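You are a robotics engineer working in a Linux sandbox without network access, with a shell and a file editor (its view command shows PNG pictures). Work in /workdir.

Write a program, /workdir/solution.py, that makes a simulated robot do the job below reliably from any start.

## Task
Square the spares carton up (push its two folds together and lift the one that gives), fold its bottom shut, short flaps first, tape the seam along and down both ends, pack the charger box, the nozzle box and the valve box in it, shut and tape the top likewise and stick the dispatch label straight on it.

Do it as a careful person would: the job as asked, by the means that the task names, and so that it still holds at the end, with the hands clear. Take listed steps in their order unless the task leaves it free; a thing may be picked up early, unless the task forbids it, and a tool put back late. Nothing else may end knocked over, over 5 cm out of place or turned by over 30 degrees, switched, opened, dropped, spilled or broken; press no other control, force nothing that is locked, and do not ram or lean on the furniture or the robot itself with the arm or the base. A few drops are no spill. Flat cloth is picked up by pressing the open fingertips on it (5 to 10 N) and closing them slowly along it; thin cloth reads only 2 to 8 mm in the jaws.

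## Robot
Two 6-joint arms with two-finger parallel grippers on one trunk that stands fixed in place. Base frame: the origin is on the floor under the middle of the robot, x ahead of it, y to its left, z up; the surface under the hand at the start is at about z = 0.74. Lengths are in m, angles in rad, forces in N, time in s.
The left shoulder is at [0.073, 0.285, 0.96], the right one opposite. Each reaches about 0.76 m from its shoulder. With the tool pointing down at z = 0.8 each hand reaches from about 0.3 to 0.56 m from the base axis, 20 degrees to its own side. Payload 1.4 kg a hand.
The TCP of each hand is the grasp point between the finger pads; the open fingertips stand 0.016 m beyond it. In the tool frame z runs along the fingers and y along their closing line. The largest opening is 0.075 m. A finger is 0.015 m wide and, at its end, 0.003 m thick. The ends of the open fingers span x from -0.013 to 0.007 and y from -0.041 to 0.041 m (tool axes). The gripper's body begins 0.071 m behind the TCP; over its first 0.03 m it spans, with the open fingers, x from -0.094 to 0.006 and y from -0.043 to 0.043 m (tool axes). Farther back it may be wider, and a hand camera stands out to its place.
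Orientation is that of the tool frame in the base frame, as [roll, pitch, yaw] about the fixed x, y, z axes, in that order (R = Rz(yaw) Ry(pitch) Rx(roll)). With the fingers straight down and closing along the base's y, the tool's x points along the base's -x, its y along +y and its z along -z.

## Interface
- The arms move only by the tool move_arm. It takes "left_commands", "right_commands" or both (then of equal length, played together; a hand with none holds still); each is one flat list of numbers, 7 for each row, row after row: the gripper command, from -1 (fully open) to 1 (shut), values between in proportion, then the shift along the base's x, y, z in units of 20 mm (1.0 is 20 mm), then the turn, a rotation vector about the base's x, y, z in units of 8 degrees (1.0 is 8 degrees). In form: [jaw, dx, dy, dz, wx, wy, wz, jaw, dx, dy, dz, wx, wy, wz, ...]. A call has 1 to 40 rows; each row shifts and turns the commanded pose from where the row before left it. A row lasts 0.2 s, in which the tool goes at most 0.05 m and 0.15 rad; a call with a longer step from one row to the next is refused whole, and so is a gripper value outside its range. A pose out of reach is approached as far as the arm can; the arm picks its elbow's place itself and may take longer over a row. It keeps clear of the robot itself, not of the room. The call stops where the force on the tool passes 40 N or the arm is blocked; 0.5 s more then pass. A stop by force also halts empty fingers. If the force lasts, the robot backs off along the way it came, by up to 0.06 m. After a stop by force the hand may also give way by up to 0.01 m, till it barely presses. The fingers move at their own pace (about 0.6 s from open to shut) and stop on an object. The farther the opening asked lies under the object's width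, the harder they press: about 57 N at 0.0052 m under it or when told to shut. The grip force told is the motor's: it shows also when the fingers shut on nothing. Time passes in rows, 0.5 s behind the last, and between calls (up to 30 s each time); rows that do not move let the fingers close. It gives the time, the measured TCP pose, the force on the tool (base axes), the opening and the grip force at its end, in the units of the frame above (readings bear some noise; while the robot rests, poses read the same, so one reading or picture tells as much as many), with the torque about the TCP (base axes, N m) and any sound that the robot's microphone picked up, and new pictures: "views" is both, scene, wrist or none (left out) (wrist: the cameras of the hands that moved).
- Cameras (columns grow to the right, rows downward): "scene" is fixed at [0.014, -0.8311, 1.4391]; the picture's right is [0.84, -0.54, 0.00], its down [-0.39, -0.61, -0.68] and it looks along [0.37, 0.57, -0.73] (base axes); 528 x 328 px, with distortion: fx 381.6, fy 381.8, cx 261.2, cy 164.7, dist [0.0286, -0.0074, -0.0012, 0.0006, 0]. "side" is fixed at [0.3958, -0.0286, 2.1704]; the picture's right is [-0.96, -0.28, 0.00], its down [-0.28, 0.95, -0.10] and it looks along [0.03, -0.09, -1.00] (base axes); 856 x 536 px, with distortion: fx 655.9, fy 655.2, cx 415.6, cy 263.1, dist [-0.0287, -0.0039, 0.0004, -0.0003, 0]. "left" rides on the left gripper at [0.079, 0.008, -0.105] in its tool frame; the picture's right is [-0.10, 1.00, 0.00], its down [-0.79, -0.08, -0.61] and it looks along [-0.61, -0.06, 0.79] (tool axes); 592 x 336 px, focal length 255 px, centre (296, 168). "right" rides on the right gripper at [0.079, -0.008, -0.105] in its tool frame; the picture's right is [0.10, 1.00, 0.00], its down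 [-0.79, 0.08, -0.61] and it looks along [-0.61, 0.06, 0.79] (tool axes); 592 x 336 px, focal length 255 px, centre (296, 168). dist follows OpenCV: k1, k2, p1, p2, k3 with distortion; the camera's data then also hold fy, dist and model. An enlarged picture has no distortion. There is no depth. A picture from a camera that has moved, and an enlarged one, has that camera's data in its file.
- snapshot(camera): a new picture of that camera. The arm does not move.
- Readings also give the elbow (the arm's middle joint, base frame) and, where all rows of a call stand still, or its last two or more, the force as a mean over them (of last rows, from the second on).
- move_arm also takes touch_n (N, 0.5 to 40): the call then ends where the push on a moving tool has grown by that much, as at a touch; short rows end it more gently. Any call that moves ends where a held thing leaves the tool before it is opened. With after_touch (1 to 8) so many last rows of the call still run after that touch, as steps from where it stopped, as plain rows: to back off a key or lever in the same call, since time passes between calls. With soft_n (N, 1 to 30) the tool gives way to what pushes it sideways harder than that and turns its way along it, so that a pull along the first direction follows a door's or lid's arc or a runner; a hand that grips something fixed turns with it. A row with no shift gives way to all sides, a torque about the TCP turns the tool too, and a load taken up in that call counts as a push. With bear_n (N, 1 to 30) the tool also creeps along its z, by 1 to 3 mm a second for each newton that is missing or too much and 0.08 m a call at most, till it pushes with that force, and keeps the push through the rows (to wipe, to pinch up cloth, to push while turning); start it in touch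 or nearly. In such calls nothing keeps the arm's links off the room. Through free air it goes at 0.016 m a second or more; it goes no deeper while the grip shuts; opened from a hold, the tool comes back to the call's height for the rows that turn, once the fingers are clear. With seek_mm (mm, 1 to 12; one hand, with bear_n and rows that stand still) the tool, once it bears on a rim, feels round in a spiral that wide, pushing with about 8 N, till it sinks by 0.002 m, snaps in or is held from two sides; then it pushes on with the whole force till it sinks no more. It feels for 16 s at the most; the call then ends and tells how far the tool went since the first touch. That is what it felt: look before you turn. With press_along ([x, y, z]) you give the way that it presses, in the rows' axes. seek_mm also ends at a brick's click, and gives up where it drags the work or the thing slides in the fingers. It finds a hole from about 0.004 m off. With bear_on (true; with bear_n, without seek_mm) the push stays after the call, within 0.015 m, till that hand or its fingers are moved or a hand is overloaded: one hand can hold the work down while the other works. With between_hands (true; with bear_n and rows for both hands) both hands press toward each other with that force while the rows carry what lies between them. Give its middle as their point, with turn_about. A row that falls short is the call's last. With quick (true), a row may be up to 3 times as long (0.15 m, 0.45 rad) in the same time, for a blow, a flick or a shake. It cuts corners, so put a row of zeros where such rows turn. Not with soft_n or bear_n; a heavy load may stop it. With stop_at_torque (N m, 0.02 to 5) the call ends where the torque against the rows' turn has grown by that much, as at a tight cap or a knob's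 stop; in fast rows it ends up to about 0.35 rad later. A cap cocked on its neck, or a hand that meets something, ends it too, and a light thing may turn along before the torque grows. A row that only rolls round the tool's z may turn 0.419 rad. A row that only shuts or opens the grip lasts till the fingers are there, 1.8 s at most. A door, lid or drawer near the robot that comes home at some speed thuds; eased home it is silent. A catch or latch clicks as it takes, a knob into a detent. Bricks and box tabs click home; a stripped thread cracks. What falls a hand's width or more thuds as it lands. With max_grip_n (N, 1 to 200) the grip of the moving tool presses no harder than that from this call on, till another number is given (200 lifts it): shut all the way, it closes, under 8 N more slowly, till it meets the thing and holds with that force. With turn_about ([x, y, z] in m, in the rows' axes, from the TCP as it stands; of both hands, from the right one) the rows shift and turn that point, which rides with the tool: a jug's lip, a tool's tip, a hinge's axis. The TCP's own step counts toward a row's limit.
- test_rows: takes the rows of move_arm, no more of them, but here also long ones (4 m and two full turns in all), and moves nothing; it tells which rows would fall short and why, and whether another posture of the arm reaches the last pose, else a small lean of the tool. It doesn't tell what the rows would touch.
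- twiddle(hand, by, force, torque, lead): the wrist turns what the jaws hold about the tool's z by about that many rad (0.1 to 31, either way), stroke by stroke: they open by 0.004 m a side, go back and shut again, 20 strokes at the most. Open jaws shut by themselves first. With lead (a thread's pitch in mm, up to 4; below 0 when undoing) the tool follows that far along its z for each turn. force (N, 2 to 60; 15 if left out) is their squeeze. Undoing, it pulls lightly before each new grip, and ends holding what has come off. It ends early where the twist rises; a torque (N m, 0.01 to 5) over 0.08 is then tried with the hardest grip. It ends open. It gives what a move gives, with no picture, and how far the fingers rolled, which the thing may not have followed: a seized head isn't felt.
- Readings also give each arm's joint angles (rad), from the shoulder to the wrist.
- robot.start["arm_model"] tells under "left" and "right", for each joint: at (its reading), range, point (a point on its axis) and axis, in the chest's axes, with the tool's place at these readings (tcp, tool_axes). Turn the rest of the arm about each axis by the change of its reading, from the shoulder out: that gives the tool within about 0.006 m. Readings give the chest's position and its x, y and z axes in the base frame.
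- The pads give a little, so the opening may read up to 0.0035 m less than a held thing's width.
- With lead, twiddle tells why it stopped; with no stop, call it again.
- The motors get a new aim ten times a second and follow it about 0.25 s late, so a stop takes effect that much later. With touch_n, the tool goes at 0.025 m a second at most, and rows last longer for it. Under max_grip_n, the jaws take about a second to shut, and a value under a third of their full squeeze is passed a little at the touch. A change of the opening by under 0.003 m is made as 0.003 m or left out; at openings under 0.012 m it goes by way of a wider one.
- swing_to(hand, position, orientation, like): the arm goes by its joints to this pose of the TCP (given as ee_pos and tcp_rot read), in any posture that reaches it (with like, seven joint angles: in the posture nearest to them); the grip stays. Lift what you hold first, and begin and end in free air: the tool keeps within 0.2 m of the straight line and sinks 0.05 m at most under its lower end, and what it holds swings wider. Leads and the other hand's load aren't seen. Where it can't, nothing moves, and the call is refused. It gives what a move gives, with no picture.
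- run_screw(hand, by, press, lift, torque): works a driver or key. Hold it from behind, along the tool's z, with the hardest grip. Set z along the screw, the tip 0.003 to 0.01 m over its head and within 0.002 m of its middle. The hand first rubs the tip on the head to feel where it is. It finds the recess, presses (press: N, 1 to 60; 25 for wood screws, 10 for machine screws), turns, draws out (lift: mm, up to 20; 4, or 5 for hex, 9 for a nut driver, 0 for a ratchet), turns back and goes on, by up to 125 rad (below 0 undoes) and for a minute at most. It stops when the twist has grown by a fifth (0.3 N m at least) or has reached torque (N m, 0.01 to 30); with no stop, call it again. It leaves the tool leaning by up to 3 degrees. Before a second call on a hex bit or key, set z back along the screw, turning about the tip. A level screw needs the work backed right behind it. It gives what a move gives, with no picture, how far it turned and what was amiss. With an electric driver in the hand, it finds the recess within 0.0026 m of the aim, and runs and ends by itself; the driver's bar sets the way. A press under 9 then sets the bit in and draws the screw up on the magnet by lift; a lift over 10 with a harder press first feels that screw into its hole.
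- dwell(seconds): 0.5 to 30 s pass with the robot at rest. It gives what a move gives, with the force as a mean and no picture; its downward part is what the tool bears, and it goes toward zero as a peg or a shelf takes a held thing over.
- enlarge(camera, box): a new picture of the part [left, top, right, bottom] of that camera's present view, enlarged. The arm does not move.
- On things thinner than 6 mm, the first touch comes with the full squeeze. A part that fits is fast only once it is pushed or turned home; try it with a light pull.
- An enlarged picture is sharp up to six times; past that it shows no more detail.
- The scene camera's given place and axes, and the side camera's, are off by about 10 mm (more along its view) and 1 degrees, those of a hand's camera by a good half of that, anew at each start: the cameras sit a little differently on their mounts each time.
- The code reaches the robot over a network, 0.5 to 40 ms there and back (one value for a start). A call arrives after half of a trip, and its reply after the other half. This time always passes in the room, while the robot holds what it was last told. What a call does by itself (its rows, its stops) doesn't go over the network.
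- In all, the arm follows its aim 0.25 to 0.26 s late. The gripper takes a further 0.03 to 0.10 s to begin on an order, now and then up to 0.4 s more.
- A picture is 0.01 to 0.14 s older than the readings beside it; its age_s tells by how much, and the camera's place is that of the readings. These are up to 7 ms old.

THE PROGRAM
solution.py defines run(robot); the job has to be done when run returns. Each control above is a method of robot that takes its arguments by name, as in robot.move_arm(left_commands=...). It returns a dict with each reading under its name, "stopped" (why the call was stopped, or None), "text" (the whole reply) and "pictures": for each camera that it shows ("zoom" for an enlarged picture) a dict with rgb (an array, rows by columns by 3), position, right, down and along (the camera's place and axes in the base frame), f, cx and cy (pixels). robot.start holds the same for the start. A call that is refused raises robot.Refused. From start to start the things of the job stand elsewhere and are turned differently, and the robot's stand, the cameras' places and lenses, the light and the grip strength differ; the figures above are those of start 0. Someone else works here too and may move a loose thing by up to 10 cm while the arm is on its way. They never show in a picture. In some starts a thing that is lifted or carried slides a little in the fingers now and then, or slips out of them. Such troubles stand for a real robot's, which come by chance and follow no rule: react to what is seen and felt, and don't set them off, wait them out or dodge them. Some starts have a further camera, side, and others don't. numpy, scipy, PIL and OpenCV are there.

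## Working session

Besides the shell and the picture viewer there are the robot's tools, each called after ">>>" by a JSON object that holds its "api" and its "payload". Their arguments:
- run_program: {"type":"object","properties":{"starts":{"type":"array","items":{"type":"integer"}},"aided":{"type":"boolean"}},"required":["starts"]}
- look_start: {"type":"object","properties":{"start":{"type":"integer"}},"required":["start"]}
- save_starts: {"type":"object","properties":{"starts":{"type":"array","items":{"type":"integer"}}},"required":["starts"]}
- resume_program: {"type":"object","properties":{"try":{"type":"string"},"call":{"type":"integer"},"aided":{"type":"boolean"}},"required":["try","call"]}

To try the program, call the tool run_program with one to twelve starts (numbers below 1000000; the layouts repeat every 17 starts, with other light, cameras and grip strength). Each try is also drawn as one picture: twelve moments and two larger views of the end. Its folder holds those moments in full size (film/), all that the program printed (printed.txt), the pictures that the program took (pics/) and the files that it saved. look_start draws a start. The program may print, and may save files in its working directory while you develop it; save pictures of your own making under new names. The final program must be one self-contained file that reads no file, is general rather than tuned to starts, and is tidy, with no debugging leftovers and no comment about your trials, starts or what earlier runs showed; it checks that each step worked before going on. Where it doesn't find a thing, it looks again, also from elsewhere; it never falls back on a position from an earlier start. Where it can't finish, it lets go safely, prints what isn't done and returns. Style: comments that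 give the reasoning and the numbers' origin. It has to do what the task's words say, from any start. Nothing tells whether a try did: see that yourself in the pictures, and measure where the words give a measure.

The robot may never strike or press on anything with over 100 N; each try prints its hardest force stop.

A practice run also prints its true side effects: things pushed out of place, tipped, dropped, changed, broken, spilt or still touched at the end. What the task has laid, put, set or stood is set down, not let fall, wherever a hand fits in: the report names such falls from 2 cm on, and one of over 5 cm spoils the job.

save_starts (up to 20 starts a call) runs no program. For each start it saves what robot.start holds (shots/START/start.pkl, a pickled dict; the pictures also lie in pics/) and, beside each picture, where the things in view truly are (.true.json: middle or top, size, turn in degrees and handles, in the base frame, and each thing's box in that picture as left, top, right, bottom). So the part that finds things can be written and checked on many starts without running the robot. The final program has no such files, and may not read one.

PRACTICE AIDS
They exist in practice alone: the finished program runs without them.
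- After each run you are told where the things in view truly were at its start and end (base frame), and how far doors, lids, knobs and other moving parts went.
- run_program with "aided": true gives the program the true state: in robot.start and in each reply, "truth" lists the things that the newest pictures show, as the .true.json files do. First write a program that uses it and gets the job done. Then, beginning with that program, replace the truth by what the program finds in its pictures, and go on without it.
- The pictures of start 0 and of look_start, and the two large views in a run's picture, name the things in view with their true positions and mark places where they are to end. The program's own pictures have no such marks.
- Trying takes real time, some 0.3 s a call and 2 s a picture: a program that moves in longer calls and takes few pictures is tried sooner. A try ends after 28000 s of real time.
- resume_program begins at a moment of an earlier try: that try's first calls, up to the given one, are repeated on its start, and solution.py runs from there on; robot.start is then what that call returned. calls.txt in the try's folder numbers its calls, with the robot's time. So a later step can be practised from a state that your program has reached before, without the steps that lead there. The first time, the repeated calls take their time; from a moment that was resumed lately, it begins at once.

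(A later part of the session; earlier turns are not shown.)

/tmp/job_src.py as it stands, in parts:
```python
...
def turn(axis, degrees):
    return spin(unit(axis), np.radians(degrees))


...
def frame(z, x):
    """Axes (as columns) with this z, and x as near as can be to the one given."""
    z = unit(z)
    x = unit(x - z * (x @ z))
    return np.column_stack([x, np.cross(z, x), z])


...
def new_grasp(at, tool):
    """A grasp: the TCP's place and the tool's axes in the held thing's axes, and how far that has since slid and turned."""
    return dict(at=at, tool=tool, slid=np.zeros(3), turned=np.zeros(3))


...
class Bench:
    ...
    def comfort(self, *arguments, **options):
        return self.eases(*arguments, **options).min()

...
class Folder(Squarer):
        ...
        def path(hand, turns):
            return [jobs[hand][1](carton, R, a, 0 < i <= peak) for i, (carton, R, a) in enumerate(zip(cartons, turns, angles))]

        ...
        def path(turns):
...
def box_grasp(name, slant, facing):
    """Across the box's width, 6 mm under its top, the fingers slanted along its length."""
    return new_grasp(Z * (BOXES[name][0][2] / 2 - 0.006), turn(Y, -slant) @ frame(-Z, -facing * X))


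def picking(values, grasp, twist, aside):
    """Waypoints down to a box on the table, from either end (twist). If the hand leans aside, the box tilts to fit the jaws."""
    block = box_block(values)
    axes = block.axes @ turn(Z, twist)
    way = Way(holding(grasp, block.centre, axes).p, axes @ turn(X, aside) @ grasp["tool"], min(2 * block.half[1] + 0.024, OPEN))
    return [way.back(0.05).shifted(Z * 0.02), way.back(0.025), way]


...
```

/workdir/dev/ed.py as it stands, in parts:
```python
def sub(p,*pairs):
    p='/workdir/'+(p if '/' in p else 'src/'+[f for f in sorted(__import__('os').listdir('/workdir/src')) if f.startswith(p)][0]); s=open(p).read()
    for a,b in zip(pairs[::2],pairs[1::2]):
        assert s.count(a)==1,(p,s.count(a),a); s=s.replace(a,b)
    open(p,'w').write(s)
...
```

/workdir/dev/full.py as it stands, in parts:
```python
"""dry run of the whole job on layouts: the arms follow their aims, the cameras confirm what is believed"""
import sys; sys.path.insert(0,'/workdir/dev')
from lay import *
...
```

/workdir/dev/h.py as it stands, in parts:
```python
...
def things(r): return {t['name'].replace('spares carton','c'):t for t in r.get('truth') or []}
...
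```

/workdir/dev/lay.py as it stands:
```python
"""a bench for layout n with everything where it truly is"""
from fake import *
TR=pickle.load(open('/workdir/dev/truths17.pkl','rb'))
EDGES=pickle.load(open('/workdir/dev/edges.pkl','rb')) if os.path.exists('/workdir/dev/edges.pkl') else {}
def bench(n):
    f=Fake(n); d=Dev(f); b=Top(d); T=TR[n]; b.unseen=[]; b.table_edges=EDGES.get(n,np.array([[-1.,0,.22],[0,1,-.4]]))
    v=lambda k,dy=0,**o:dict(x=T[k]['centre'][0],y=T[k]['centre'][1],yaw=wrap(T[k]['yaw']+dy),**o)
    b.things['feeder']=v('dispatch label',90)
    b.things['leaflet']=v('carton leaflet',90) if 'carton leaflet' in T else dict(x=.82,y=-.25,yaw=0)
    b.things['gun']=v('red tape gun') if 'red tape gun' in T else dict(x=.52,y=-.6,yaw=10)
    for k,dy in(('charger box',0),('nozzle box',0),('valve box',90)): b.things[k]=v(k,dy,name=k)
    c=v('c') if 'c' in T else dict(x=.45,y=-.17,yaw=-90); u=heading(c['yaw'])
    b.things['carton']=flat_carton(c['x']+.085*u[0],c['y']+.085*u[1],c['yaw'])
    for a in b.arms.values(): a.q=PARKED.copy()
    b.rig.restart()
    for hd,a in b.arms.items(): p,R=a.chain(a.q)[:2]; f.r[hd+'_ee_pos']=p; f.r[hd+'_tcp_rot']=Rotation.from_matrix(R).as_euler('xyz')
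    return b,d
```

```bash
cd /workdir; cat src/i_pack.py
```

```text
# ---------------------------------------------------------------------------------------------
# Turning the carton over, and packing it
# ---------------------------------------------------------------------------------------------

PIVOT = vec(0, -0.06, -0.02)    # where the upturned carton is taken between two fingertips: level with its centre of mass
FLOOR = TABLE + 2 * BOARD
BOX_GRIP = 12                   # N: ample for 0.3 kg, and no danger to a light box
# The boxes' places across the carton: two side by side, and the third on top of the first.
# All go into the right part, to leave room for creasing the left flap.
SLOTS = (-0.036, 0.038, -0.026)


def box_grasp(name, slant, facing):
    """Across the box's width, 6 mm under its top, the fingers slanted along its length."""
    return new_grasp(Z * (BOXES[name][0][2] / 2 - 0.006), turn(Y, -slant) @ frame(-Z, -facing * X))


def picking(values, grasp, twist, aside):
    """Waypoints down to a box on the table, from either end (twist). If the hand leans aside, the box tilts to fit the jaws."""
    block = box_block(values)
    axes = block.axes @ turn(Z, twist)
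    way = Way(holding(grasp, block.centre, axes).p, axes @ turn(X, aside) @ grasp["tool"], min(2 * block.half[1] + 0.024, OPEN))
    return [way.back(0.05).shifted(Z * 0.02), way.back(0.025), way]


class Packer(Taper):
    """Turns the carton onto its taped bottom and fills it."""

    @staticmethod
    def swinging(carton, goal, hand, R):
        """One hand's waypoints for laying the carton down at goal: to the end wall, the squeeze, the swing, and away."""
        side = 1 if hand == "right" else -1
        first, last = carton.centre + carton.axes @ PIVOT, goal.centre - goal.axes @ PIVOT
        clear = TABLE + norm(PIVOT + vec(0, -WIDTH / 2 - BOARD, carton.foot))       # at this height its foot leaves the table

        def way(pivot, held, gap, force=0.0, lift=0.0):
            outward = held.u * side
            return tip_at(pivot + outward * (LENGTH / 2 + BOARD + 0.003 + gap), turn(Z, held.yaw - carton.yaw) @ R, 0, Z * lift - outward * force)

        return [way(first + Z * 0.03, carton, 0.04), way(first, carton, 0.015), way(first, carton, 0, 1), way(first, carton, 0, 6),
                way(vec(*(first + 0.03 * carton.w)[:2], clear), carton, 0, 6, 0.7), way(vec(*last[:2], clear + 0.004), goal, 0, 6, 0.7),
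                way(last, goal, 0, 6), way(last, goal, 0), way(last + Z * 0.02, goal, 0.04)]

    def lay_down(self):
        """Lift the carton between two fingertips near its front, so that it swings onto its back wall, open toward the robot."""
        def ease(hand, R):
            ways = self.swinging(carton, goal, hand, R)
            sweep = Block(carton.centre + carton.axes @ PIVOT, carton.axes, (LENGTH + 2 * BOARD, 0.36, 0.16))
            return min(self.comfort(hand, ways[:4], "carton", touched=[sweep]), self.comfort(hand, ways[4:], "carton"))

        def room(goal):
            return min(1, self.room(np.vstack([goal.points(), goal.points() + goal.w * 0.03 + Z * 0.04]), "carton") / 0.02)

        carton, (x, y) = self.carton, self.spot()
        goals = [(abs(dx - 0.05) * 4 + abs(dy) * 4 + abs(yaw + 74) / 100, carton.but(x=x + dx, y=y + dy, yaw=yaw, lying=True, sealed=True, **dict.fromkeys(FLAPS, 0.0)))
                 for dx in (0.01, 0.03, 0.05, 0.07) for dy in (-0.03, 0, 0.03) for yaw in (-82, -74, -66)]
        (goal,), goal_ease = self.choose(lambda goal: min(room(goal), self.plan_rearing(goal)[0] + 0.3), goals)
        turns = {}
        for hand, toward in zip(HANDS, (0, 160)):
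            (turns[hand],), hand_ease = self.choose(lambda R: ease(hand, R), hand_options(carton.yaw + toward, 46, 0, (20, 8, 45)))
            self.note("swing", hand, wrap(bearing(turns[hand][:, 2]) - carton.yaw), np.degrees(np.arccos(-turns[hand][2, 2])), hand_ease, goal.centre, goal.yaw, goal_ease, truth=False)
            self.require(hand_ease, "turn the carton over")
        for hand in HANDS:
            self.travel(hand, self.swinging(carton, goal, hand, turns[hand])[0])
        self.glance("carton", *HANDS)
        ways = {hand: self.swinging(self.carton, goal, hand, turns[hand]) for hand in HANDS}
        self.maybe = [self.carton.values, goal.values]
        for first, last, wait in ((1, 2, 0), (2, 4, 0.4), (4, 6, 1.5), (6, 7, 0.4)):
            self.rig.move(speed=0.05, wait=wait, **{hand: way[first:last] for hand, way in ways.items()})
            self.note(" .", norm(self.arms["left"].tip() - self.arms["right"].tip()))
            if first == 1:
                self.rig.trim(*HANDS)
            elif abs(norm(self.arms["left"].tip() - self.arms["right"].tip()) - LENGTH - 0.012) > 0.02:
                raise Trouble("the carton is not between the fingertips")
        self.things["carton"] = goal.values
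        self.rig.move(speed=0.05, **{hand: way[7:] for hand, way in ways.items()})
        self.see_carton()

    def entering(self, name, grasp, along, slant, facing, tilt, twist):
        """Waypoints from above the flaps down to the box's place. The hand is wider than a box, so it tilts toward the middle;
        the box then lands on an edge."""
        carton, across, (origin, axes) = self.carton, SLOTS[len(self.packed)], held(grasp)
        support = FLOOR + (BOXES[self.packed[0]][0][2] if len(self.packed) == 2 else 0)
        upright = turn(carton.w, -slant) @ frame(-Z, -facing * carton.u)
        R = turn(Z, twist) @ turn(carton.u, tilt * np.sign(across)) @ upright
        length, _, height = np.abs(carton.axes.T @ R @ axes) @ BOXES[name][0] / 2
        middle = vec(*carton.centre[:2], support + height) + carton.u * min(along, LENGTH / 2 - 0.011 - length)
        way = Way(middle + carton.w * across - R @ origin, R, BOXES[name][0][1] + 0.009)
        above = Way(vec(*middle[:2] - 0.015 * carton.u[:2], carton.top[2] + FLAP + height + 0.03) - upright @ origin, upright, way.jaw)
        return [above] + [way.shifted(Z * h) for h in (0.13, 0.07, 0.02, 0)]

    def entries(self, name):
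        """The ways of taking this box into the carton: (ease, hand, and the arguments of entering)."""
        found, walls = [], self.carton.blocks()
        for hand, slants, facings in (("right", range(8, 41, 8), (1, -1)), ("left", (32, 40, 48, 56), (1,))):
            for slant in slants:
                for facing in facings:
                    grasp = box_grasp(name, slant, facing)
                    options = [(tilt / 60 + abs(twist) / 60 + (0.06 - along) * 3, along, slant, facing, tilt, twist)
                               for along in (0.015, 0.03, 0.045, 0.06) for tilt in (4, 10, 16) for twist in (-8, 0, 8)]
                    entry, ease = self.choose(lambda *o: self.comfort(hand, self.entering(name, grasp, *o), "carton", name, touched=walls), options)
                    found.append((ease, hand, entry))
        best = max(ease for ease, _, _ in found)
        return [entry for entry in found if entry[0] >= min(0.4, best)]

    def plan_box(self, values, entries):
        """The hand, the pick (grasp, twist, aside) and the entry that suit a box at this place best, and how well they do."""
        name, options = values["name"], {}
        for entry_ease, hand, entry in entries:
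            for off, twist, aside in product((0, -8, 8, -16), (0, 180), (0, -12, 12)):
                key, cost = (hand, entry[1] + off, entry[2], twist, aside), (1 - entry_ease) / 3 + abs(off) / 40 + abs(aside) / 40
                if cost < options.get(key, (9,))[0]:
                    options[key] = cost, hand, (box_grasp(name, *key[1:3]), twist, aside), entry
        return self.choose(lambda hand, pick, _: self.comfort(hand, picking(values, *pick), name), list(options.values()))

    def plan_relay(self, name, entries):
        """The left hand's pick, a free place from which the box can be packed, and the twist to set it down with."""
        def putting(goal):
            return self.choose(lambda pick, twist: self.comfort("left", picking(goal, pick[0], twist, 0), name),
                               [(1 - merit, pick, twist) for merit, pick in picks for twist in (0, 180)])

        def score(goal):
            rim = box_block(goal).spheres(0.015)[:, :3]
            room = min(self.room(rim, name), self.on_table(rim).min()) / 0.028
            if room < 1 or putting(goal)[1] < 0.3:
                return min(room, 1) - 9
            return min(self.plan_box(goal, entries)[1] / 0.7, 1)

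        picks = [(box_grasp(name, slant, 1), twist, aside) for slant, twist, aside in product(range(-24, 61, 12), (0, 180), (-12, 0, 12))]
        picks = [(self.comfort("left", picking(self.things[name], *pick), name) - abs(pick[2]) / 60, pick) for pick in picks]
        picks = sorted(picks, key=lambda pair: -pair[0])[:8]
        goals = [(np.hypot(x - 0.38, y - 0.02) + abs(yaw + 20) / 500, dict(name=name, x=x, y=y, yaw=yaw))
                 for x, y, yaw in product(np.arange(0.22, 0.6, 0.035), np.arange(-0.1, 0.25, 0.035), range(-100, 80, 30))]
        (goal,), ease = self.choose(score, goals)
        (pick, twist), _ = putting(goal)
        return pick, goal, twist, min(ease, self.comfort("left", picking(self.things[name], *pick), name))

    def take_box(self, hand, name, pick):
        arm, (_, width, _), grasp = self.arms[hand], BOXES[name][0], pick[0]
        self.park(self.other(hand).name)
        self.travel(hand, picking(self.things[name], *pick)[0])
        self.glance(name, hand)
        _, near, way = picking(self.things[name], *pick)
        self.rig.move(speed=0.06, **{hand: near})
        self.rig.trim(hand)
        self.rig.move(speed=0.05, **{hand: way})
        self.note("take", arm.miss())
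        if abs(self.rig.grip(hand, 0, BOX_GRIP) - width) > 0.008:
            raise Trouble(f"the {name} was missed")
        arm.cargo, arm.weight, arm.weight_at = Block(*held(grasp), BOXES[name][0]).spheres(0.018), 1.5, held(grasp)[0]
        self.taken = name, hand, self.things.pop(name), pick
        self.rig.move(speed=0.02, wait=0.6, **{hand: arm.here().shifted(Z * 0.01)})      # it settles in the jaws as it comes free
        self.rig.move(speed=0.06, **{hand: arm.here().shifted(Z * 0.05)})

    def see_box(self, hand):
        name, _, _, (grasp, _, _) = self.taken
        return self.see_held(hand, grasp, lambda centre, axes: box_parts(name, centre, axes))

    def set_down(self, hand, ways):
        """Lower a box along these waypoints, let go of it once it bears, and leave by the same way."""
        arm, shut = self.arms[hand], [Way(way.p, way.R) for way in ways]
        try:
            self.rig.move(speed=0.07, **{hand: shut[:-1]})
            self.rig.trim(hand)
            self.rig.move(speed=0.04, **{hand: Way(shut[-1].p, shut[-1].R, None, -Z * (arm.weight + 0.5))}, wait=0.2)
            self.note("down", arm.miss())
            if arm.miss()[2] > 0.018:
                raise Trouble("something is in the box's way")
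            arm.let_go()
            self.rig.move(**{hand: shut[-1]})
            self.rig.grip(hand, ways[-1].jaw)
        finally:
            self.rig.move(speed=0.08, **{hand: [way for way in shut[-2:0:-1] if way.p[2] > arm.here().p[2]] + shut[:1]})
        self.taken = None

    def put_box(self, hand, values, twist, aside=0):
        """Set the held box down on the table."""
        way = picking(values, self.taken[3][0], twist, aside)[-1]
        self.travel(hand, way.shifted(Z * 0.06, 0))
        way = picking(values, self.see_box(hand), twist, aside)[-1]
        self.set_down(hand, [way.shifted(Z * h) for h in (0.06, 0.015, 0)])
        self.things[values["name"]] = values

    def pack_box(self, name):
        """Put a box into the carton; if no grasp serves at both ends, the left hand first moves it to a better place."""
        self.straighten()
        self.refresh(name)
        entries = self.entries(name)
        (hand, pick, entry), ease = self.plan_box(self.things[name], entries)
        self.note("box", name, hand, np.array(entry), pick[1:], ease, truth=False)
        if ease < 0.3:
            pick, goal, twist, ease = self.plan_relay(name, entries)
            self.note("relay", goal["x"], goal["y"], goal["yaw"], pick[1:], ease, truth=False)
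            self.require(ease, "move the " + name)
            self.take_box("left", name, pick)
            self.put_box("left", goal, twist)
            self.refresh(name)
            (hand, pick, entry), ease = self.plan_box(self.things[name], entries)
            self.note("box", hand, np.array(entry), pick[1:], ease, truth=False)
        self.require(ease, "pack the " + name)
        self.take_box(hand, name, pick)
        self.travel(hand, self.entering(name, pick[0], *entry)[0], jaw=0)
        self.glance("carton", hand)
        self.set_down(hand, self.entering(name, self.see_box(hand), *entry))
        self.things[name] = dict(name=name, **{key: self.carton.values[key] for key in NEAR_SPREAD})
        if not self.check_in(name, hand):
            raise Trouble(f"the {name} does not show in the carton")

    def check_in(self, name, hand="right"):
        """Look down into the carton; a box counts as packed if a quarter of its top's area shows there in its paint."""
        carton, (size, paint) = self.carton, BOXES[name]
        grid = np.stack(np.meshgrid(np.arange(-0.112, 0.113, CELL), np.arange(-0.076, 0.077, CELL), [0]), -1).reshape(-1, 3)
        points = vec(*carton.centre[:2], FLOOR + 0.04) + grid @ carton.axes.T
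        for count in (1, 3):
            for view in self.look(hand, points.mean(0) + 0.03 * carton.u, 0.32, count, (70, 85)):
                view.screens = carton.blocks()
                area = sample(view.paint(paint), view.project(points[view.sees(points)])).sum() * CELL ** 2
                self.note("inside", name, area / size[0] / size[1], truth=False)
                if area > 0.25 * size[0] * size[1]:
                    del self.things[name]
                    self.packed.append(name)
                    return True
        return False
```

```bash
cd /workdir; grep -n "BOXES = " -A4 src/*.py; grep -n "def new_grasp" -A22 src/*.py; cat src/z_job.py; cat dev/ed.py
```

```text
src/d_things.py:98:BOXES = {"charger box": ((0.105, 0.055, 0.040), "blue"), "nozzle box": ((0.085, 0.045, 0.032), "orange"),
src/d_things.py-99-         "valve box": ((0.070, 0.050, 0.036), "white")}
src/d_things.py-100-LABEL, FEEDER, FEEDER_BACK = (0.114, 0.076), (0.118, 0.120, 0.075), 0.026   # the label's yaw points from its barcode to the feeder's back
src/d_things.py-101-LEAFLET = vec(0.193, 0.42, 0.265)                                           # a tent, its yaw from its front to its back
src/d_things.py-102-
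src/b_arm.py:59:def new_grasp(at, tool):
src/b_arm.py-60-    """A grasp: the TCP's place and the tool's axes in the held thing's axes, and how far that has since slid and turned."""
src/b_arm.py-61-    return dict(at=at, tool=tool, slid=np.zeros(3), turned=np.zeros(3))
src/b_arm.py-62-
src/b_arm.py-63-
src/b_arm.py-64-def held(grasp):
src/b_arm.py-65-    """The held thing's origin and axes, in tool axes."""
src/b_arm.py-66-    axes = matrix(grasp["turned"]) @ grasp["tool"].T
src/b_arm.py-67-    return grasp["slid"] - axes @ grasp["at"], axes
src/b_arm.py-68-
src/b_arm.py-69-
src/b_arm.py-70-def holding(grasp, origin, axes, jaw=0, push=(0, 0, 0)):
src/b_arm.py-71-    """The hand's waypoint for this pose of the held thing."""
src/b_arm.py-72-    held_origin, held_axes = held(grasp)
src/b_arm.py-73-    R = axes @ held_axes.T
src/b_arm.py-74-    return Way(origin - R @ held_origin, R, jaw, push)
src/b_arm.py-75-
src/b_arm.py-76-
src/b_arm.py-77-class Arm:
src/b_arm.py-78-    """Kinematics of one arm, and what is known of its state."""
src/b_arm.py-79-
src/b_arm.py-80-    def __init__(self, name):
src/b_arm.py-81-        self.name = name


# ---------------------------------------------------------------------------------------------
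# The job
# ---------------------------------------------------------------------------------------------

class Job(Labeller):
    """Takes the steps in their order, and picks up again after a mishap."""

    def check_hold(self):
        """What has slipped out of a hand is to be sought under it."""
        self.rig.call("dwell", seconds=1.5)     # fingers that have lost their hold shut meanwhile
        if self.taken:
            name, hand, values, _ = self.taken
            arm = self.arms[hand]
            if not (arm.weight and arm.holds()):
                x, y, _ = arm.here().p + arm.here().R @ arm.weight_at
                self.things[name], self.taken = dict(values, x=x, y=y), None
                arm.let_go()

    def get_clear(self):
        """Both hands draw back, the right one first as the left may be steadying the carton."""
        with suppress(Trouble):     # where they push against each other, both have to ease off at once
            self.rig.move(**{hand: Way(*arm.true()[:2]) for hand, arm in self.arms.items()})
        for arm in list(self.arms.values())[::-1]:
            with suppress(Trouble):
                if arm.holds() and not arm.weight:
                    self.rig.grip(arm.name, min(arm.width + 0.035, OPEN))
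                self.rig.move(speed=0.06, **{arm.name: arm.here().back(0.03).shifted(Z * 0.025)})
        for arm in list(self.arms.values()) * 2:
            with suppress(Trouble):
                if not arm.weight:
                    self.park(arm.name)

    def put_back(self):
        """What is still carried after a mishap goes back to where it lay."""
        if self.taken:
            name, hand, values, pick = self.taken
            self.return_gun() if name == "gun" else self.put_box(hand, values, *pick[1:])
            self.park(hand)

    def take_stock(self):
        """See how things stand after a mishap."""
        if self.unseen:
            return
        guesses = [self.carton.but(**variant) for variant in ({}, *self.maybe)]
        self.see_carton(*[c.sheared(shear).values for c in guesses for shear in ([c.shear] if c.sealed else (2.2, 30, 58, 86) if c.lying else (65, 90, 115))])
        for name in BOXES:
            if name in self.things and self.carton.sealed and not self.carton.lying and norm((self.centre(name) - self.carton.centre)[:2]) < 0.16:
                self.check_in(name)
        self.refresh(*[name for name in LOOSE if name in self.things])
        if "gun" in self.things:
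            self.keep_home()

    def next_step(self):
        """What is to be done now, as things stand: the step and its arguments."""
        if self.unseen:
            return self.survey,
        if self.taken:
            return self.put_back,
        carton = self.carton
        if carton.lying:
            return self.square if carton.shear < 70 else self.stand_up,
        if self.taped == 1 and not carton.sealed:
            return self.lay_down,
        if self.taped == 1 and len(self.packed) < len(BOXES):
            return self.pack_box, next(name for name in BOXES if name not in self.packed)
        if self.taped < 2:
            return self.seal if min(carton.values[name] for name in LONGS) > 42 else self.shut,
        if not self.stuck:
            return self.stick_label if self.label else self.take_label,
        return None if self.rubbed else (self.rub_again,)

    def attempt(self, step, *arguments):
        """Whether a step went through. Whatever goes wrong in it, the hands must still be brought to safety."""
        try:
            step(*arguments)
        except Exception as trouble:
            print(f"{step.__name__}: {trouble}")
            self.note_crash(trouble)
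            return False
        return True

    def work(self, next_step):
        """Take steps till none is left. One that has been begun seven times will not work out any more."""
        begun = Counter()
        while step := next_step():
            key = step[0].__name__, *step[1:], self.taped
            begun[key] += 1
            if begun[key] > 6:
                return
            self.whim = 0.25 * (begun[key] > 1)
            if not self.attempt(*step):
                for recovery in (self.check_hold, self.get_clear, self.put_back, self.check_hold, self.take_stock):
                    self.attempt(recovery)

    def finish(self):
        """Check the label, put the gun straight and draw both hands back; gives what is not done."""
        angle = None
        with suppress(Trouble):
            angle = self.label_angle() if self.stuck else None
        self.gun_tidy = not self.gun_home
        self.work(lambda: None if self.gun_tidy else (self.tidy_gun,))
        for hand in HANDS * 2:
            with suppress(Trouble):
                self.park(hand)
        done = {"square the carton up": "carton" in self.things and self.carton.shear > 70, "shut and tape its bottom": self.taped > 0,
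                **{"pack the " + name: name in self.packed for name in BOXES}, "shut and tape its top": self.taped > 1,
                "stick the label on straight": self.rubbed and angle is not None and abs(angle) < 5, "put the tape gun back": self.gun_tidy}
        return [what for what, is_done in done.items() if not is_done]


def run(robot):
    job = Job(robot)
    job.work(job.next_step)
    left_over = job.finish()
    print("Not done: " + "; ".join(left_over) if left_over else "The carton is packed, taped and labelled.")
def sub(p,*pairs):
    p='/workdir/'+(p if '/' in p else 'src/'+[f for f in sorted(__import__('os').listdir('/workdir/src')) if f.startswith(p)][0]); s=open(p).read()
    for a,b in zip(pairs[::2],pairs[1::2]):
        assert s.count(a)==1,(p,s.count(a),a); s=s.replace(a,b)
    open(p,'w').write(s)
def cut(p,a,b,new):
    """replace from a up to b (or the end)"""
    p='/workdir/src/'+[f for f in sorted(__import__('os').listdir('/workdir/src')) if f.startswith(p)][0]; s=open(p).read()
    i=s.index(a); j=s.index(b,i+1) if b else len(s); open(p,'w').write(s[:i]+new+s[j:])
```

```bash
cd /workdir; cat > /tmp/e.py <<'EOF'
import sys; sys.path.insert(0,'/workdir/dev')
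from ed import *
sub('i','''def box_grasp(name, slant, facing):
    """Across the box's width, 6 mm under its top, the fingers slanted along its length."""
    return new_grasp(Z * (BOXES[name][0][2] / 2 - 0.006), turn(Y, -slant) @ frame(-Z, -facing * X))
''','''def box_grasp(name, slant, facing, off_centre=0.0):
    """Across the box's width, 6 mm under its top, the fingers slanted along its length; off_centre is a share of that length."""
    length, _, height = BOXES[name][0]
    return new_grasp(vec(off_centre * length, 0, height / 2 - 0.006), turn(Y, -slant) @ frame(-Z, -facing * X))
''',
'''        picks = [(box_grasp(name, slant, 1), twist, aside) for slant, twist, aside in product(range(-24, 61, 12), (0, 180), (-12, 0, 12))]
        picks = [(self.comfort("left", picking(self.things[name], *pick), name) - abs(pick[2]) / 60, pick) for pick in picks]
        picks = sorted(picks, key=lambda pair: -pair[0])[:8]
''','''        picks = []
        for skews, shares in (((0,), (0,)), ((-15, 0, 15), (-0.23, 0, 0.23))):      # askew or off centre only where there is little room
            for slant, end, aside, skew, share in product(range(-48, 61, 12), (0, 180), (-12, 0, 12), skews, shares):
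                pick = box_grasp(name, slant, 1, share), end + skew, aside
                picks.append((self.comfort("left", picking(self.things[name], *pick), name) - abs(aside) / 60 - abs(skew) / 100 - abs(share) / 2, pick))
            picks = sorted(picks, key=lambda pair: -pair[0])[:8]
            if picks[0][0] > 0.4:
                break
''')
EOF
python /tmp/e.py; (timeout 560 python dev/full.py 7 16 > /tmp/f1.txt 2>&1 &) ; timeout 560 python dev/full.py 6 4 9 > /tmp/f2.txt 2>&1; sleep 5; cat /tmp/f1.txt /tmp/f2.txt | cut -c1-300
```

```text
== 7 [] sim 1088 cpu 113
    bring [ 0.405 -0.32   0.747] -85 0.447
    shove True [  0.405  -0.32  -85.   ]
    bent right 5 J4 ['let_back', 'unpinch']
    box charger box left [ 0.045 48.     1.     4.    -8.   ] (0, -12) -0.766
    relay 0.5 -0.065 -100 (165, 12) 0.938
    box nozzle box right [ 0.06 40.    1.   16.    8.  ] (0, 12) -4.071
    relay 0.5 -0.03 -10 (0, 0) 1
== 16 [] sim 1121 cpu 65
    bring [ 0.465 -0.24   0.747] -85 0.8
    shove True [  0.465  -0.24  -85.   ]
    plan left 0/32 0/24 0.27
    bent right 6 J4 ['let_back', 'unpinch']
    box charger box right [0.03 8.   1.   4.   0.  ] (0, -12) -9.145
    relay 0.465 0.005 -40 (180, -12) 0.748
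    box nozzle box right [ 0.06 40.    1.   16.    8.  ] (0, 0) -4.576
    relay 0.395 0.005 -10 (0, 0) 1
== 6 [] sim 1077 cpu 76
    bring [ 0.42  -0.32   0.747] -85 0.77
    shove True [  0.42  -0.32 -85.  ]
    bent right 5 J4 ['let_back', 'unpinch']
    box nozzle box right [ 0.03  8.    1.   16.    0.  ] (0, 0) -0.674
    relay 0.395 0.04 -10 (180, 12) 0.377
== 4 [] sim 1053 cpu 49
    bent right 5 J4 ['let_back', 'unpinch']
    box nozzle box right [ 0.06 40.    1.   16.    8.  ] (0, 12) -0.292
    relay 0.395 0.005 -10 (0, 0) 0.686
== 9 [] sim 1089 cpu 49
    plan left 0/32 0/24 0.27
    bent right 3 J4 ['let_back', 'unpinch']
    bent right 6 J4 ['let_back', 'unpinch']
    box nozzle box right [ 0.045 16.     1.    16.     0.   ] (0, 0) -0.052
    relay 0.395 0.005 -10 (180, -12) 1
    box valve box right [ 0.06 40.    1.    4.    0.  ] (0, 12) -0.188
    relay 0.395 0.005 -10 (0, 0) 0.953
```

```bash
cd /workdir; dev/W - 5; cat solution.py; cat dev/V
```

```text
import sys; sys.path.insert(0,'/workdir/dev')
from h import *
def run(robot): whole(robot,None,5)
#!/usr/bin/env python
"""V RUN: one line of steps for each start, and the troubles"""
import sys,glob,re
for d in sorted(glob.glob(f'/workdir/runs/{sys.argv[1]}*')):
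    o=''
    try: L=open(d+'/log.txt').read().split('\n')
    except OSError: continue
    for i,l in enumerate(L):
        m=re.match(r'\[(\d+) (\d+)s\] (.*)',l)
        if not m:
            if l: o+='\n  '+l[:150]
            continue
        n,t,x=m.groups()
        if x.startswith('DONE'): o+=' %s@%s'%(re.sub(r'[\d|]| box','',x[5:]).strip().replace('pack_box ','')[:9],n)
        elif x.startswith('trouble'): o+='\n  !%s %s\n  '%(n,re.sub(r"['\[\]]|work:\d+', ",'',x[9:])[:170])
        elif x.startswith(('END','GAVE','CRASH','RECOV','cpu')): o+=' %s@%s%s'%(x[:150],n,' '+t+'s' if x[0]=='c' else '')
        elif 'thud' in x or 'crack' in x: o+=' (thud %s)'%n
    print(d.split('/')[-1]+':'+o)
```

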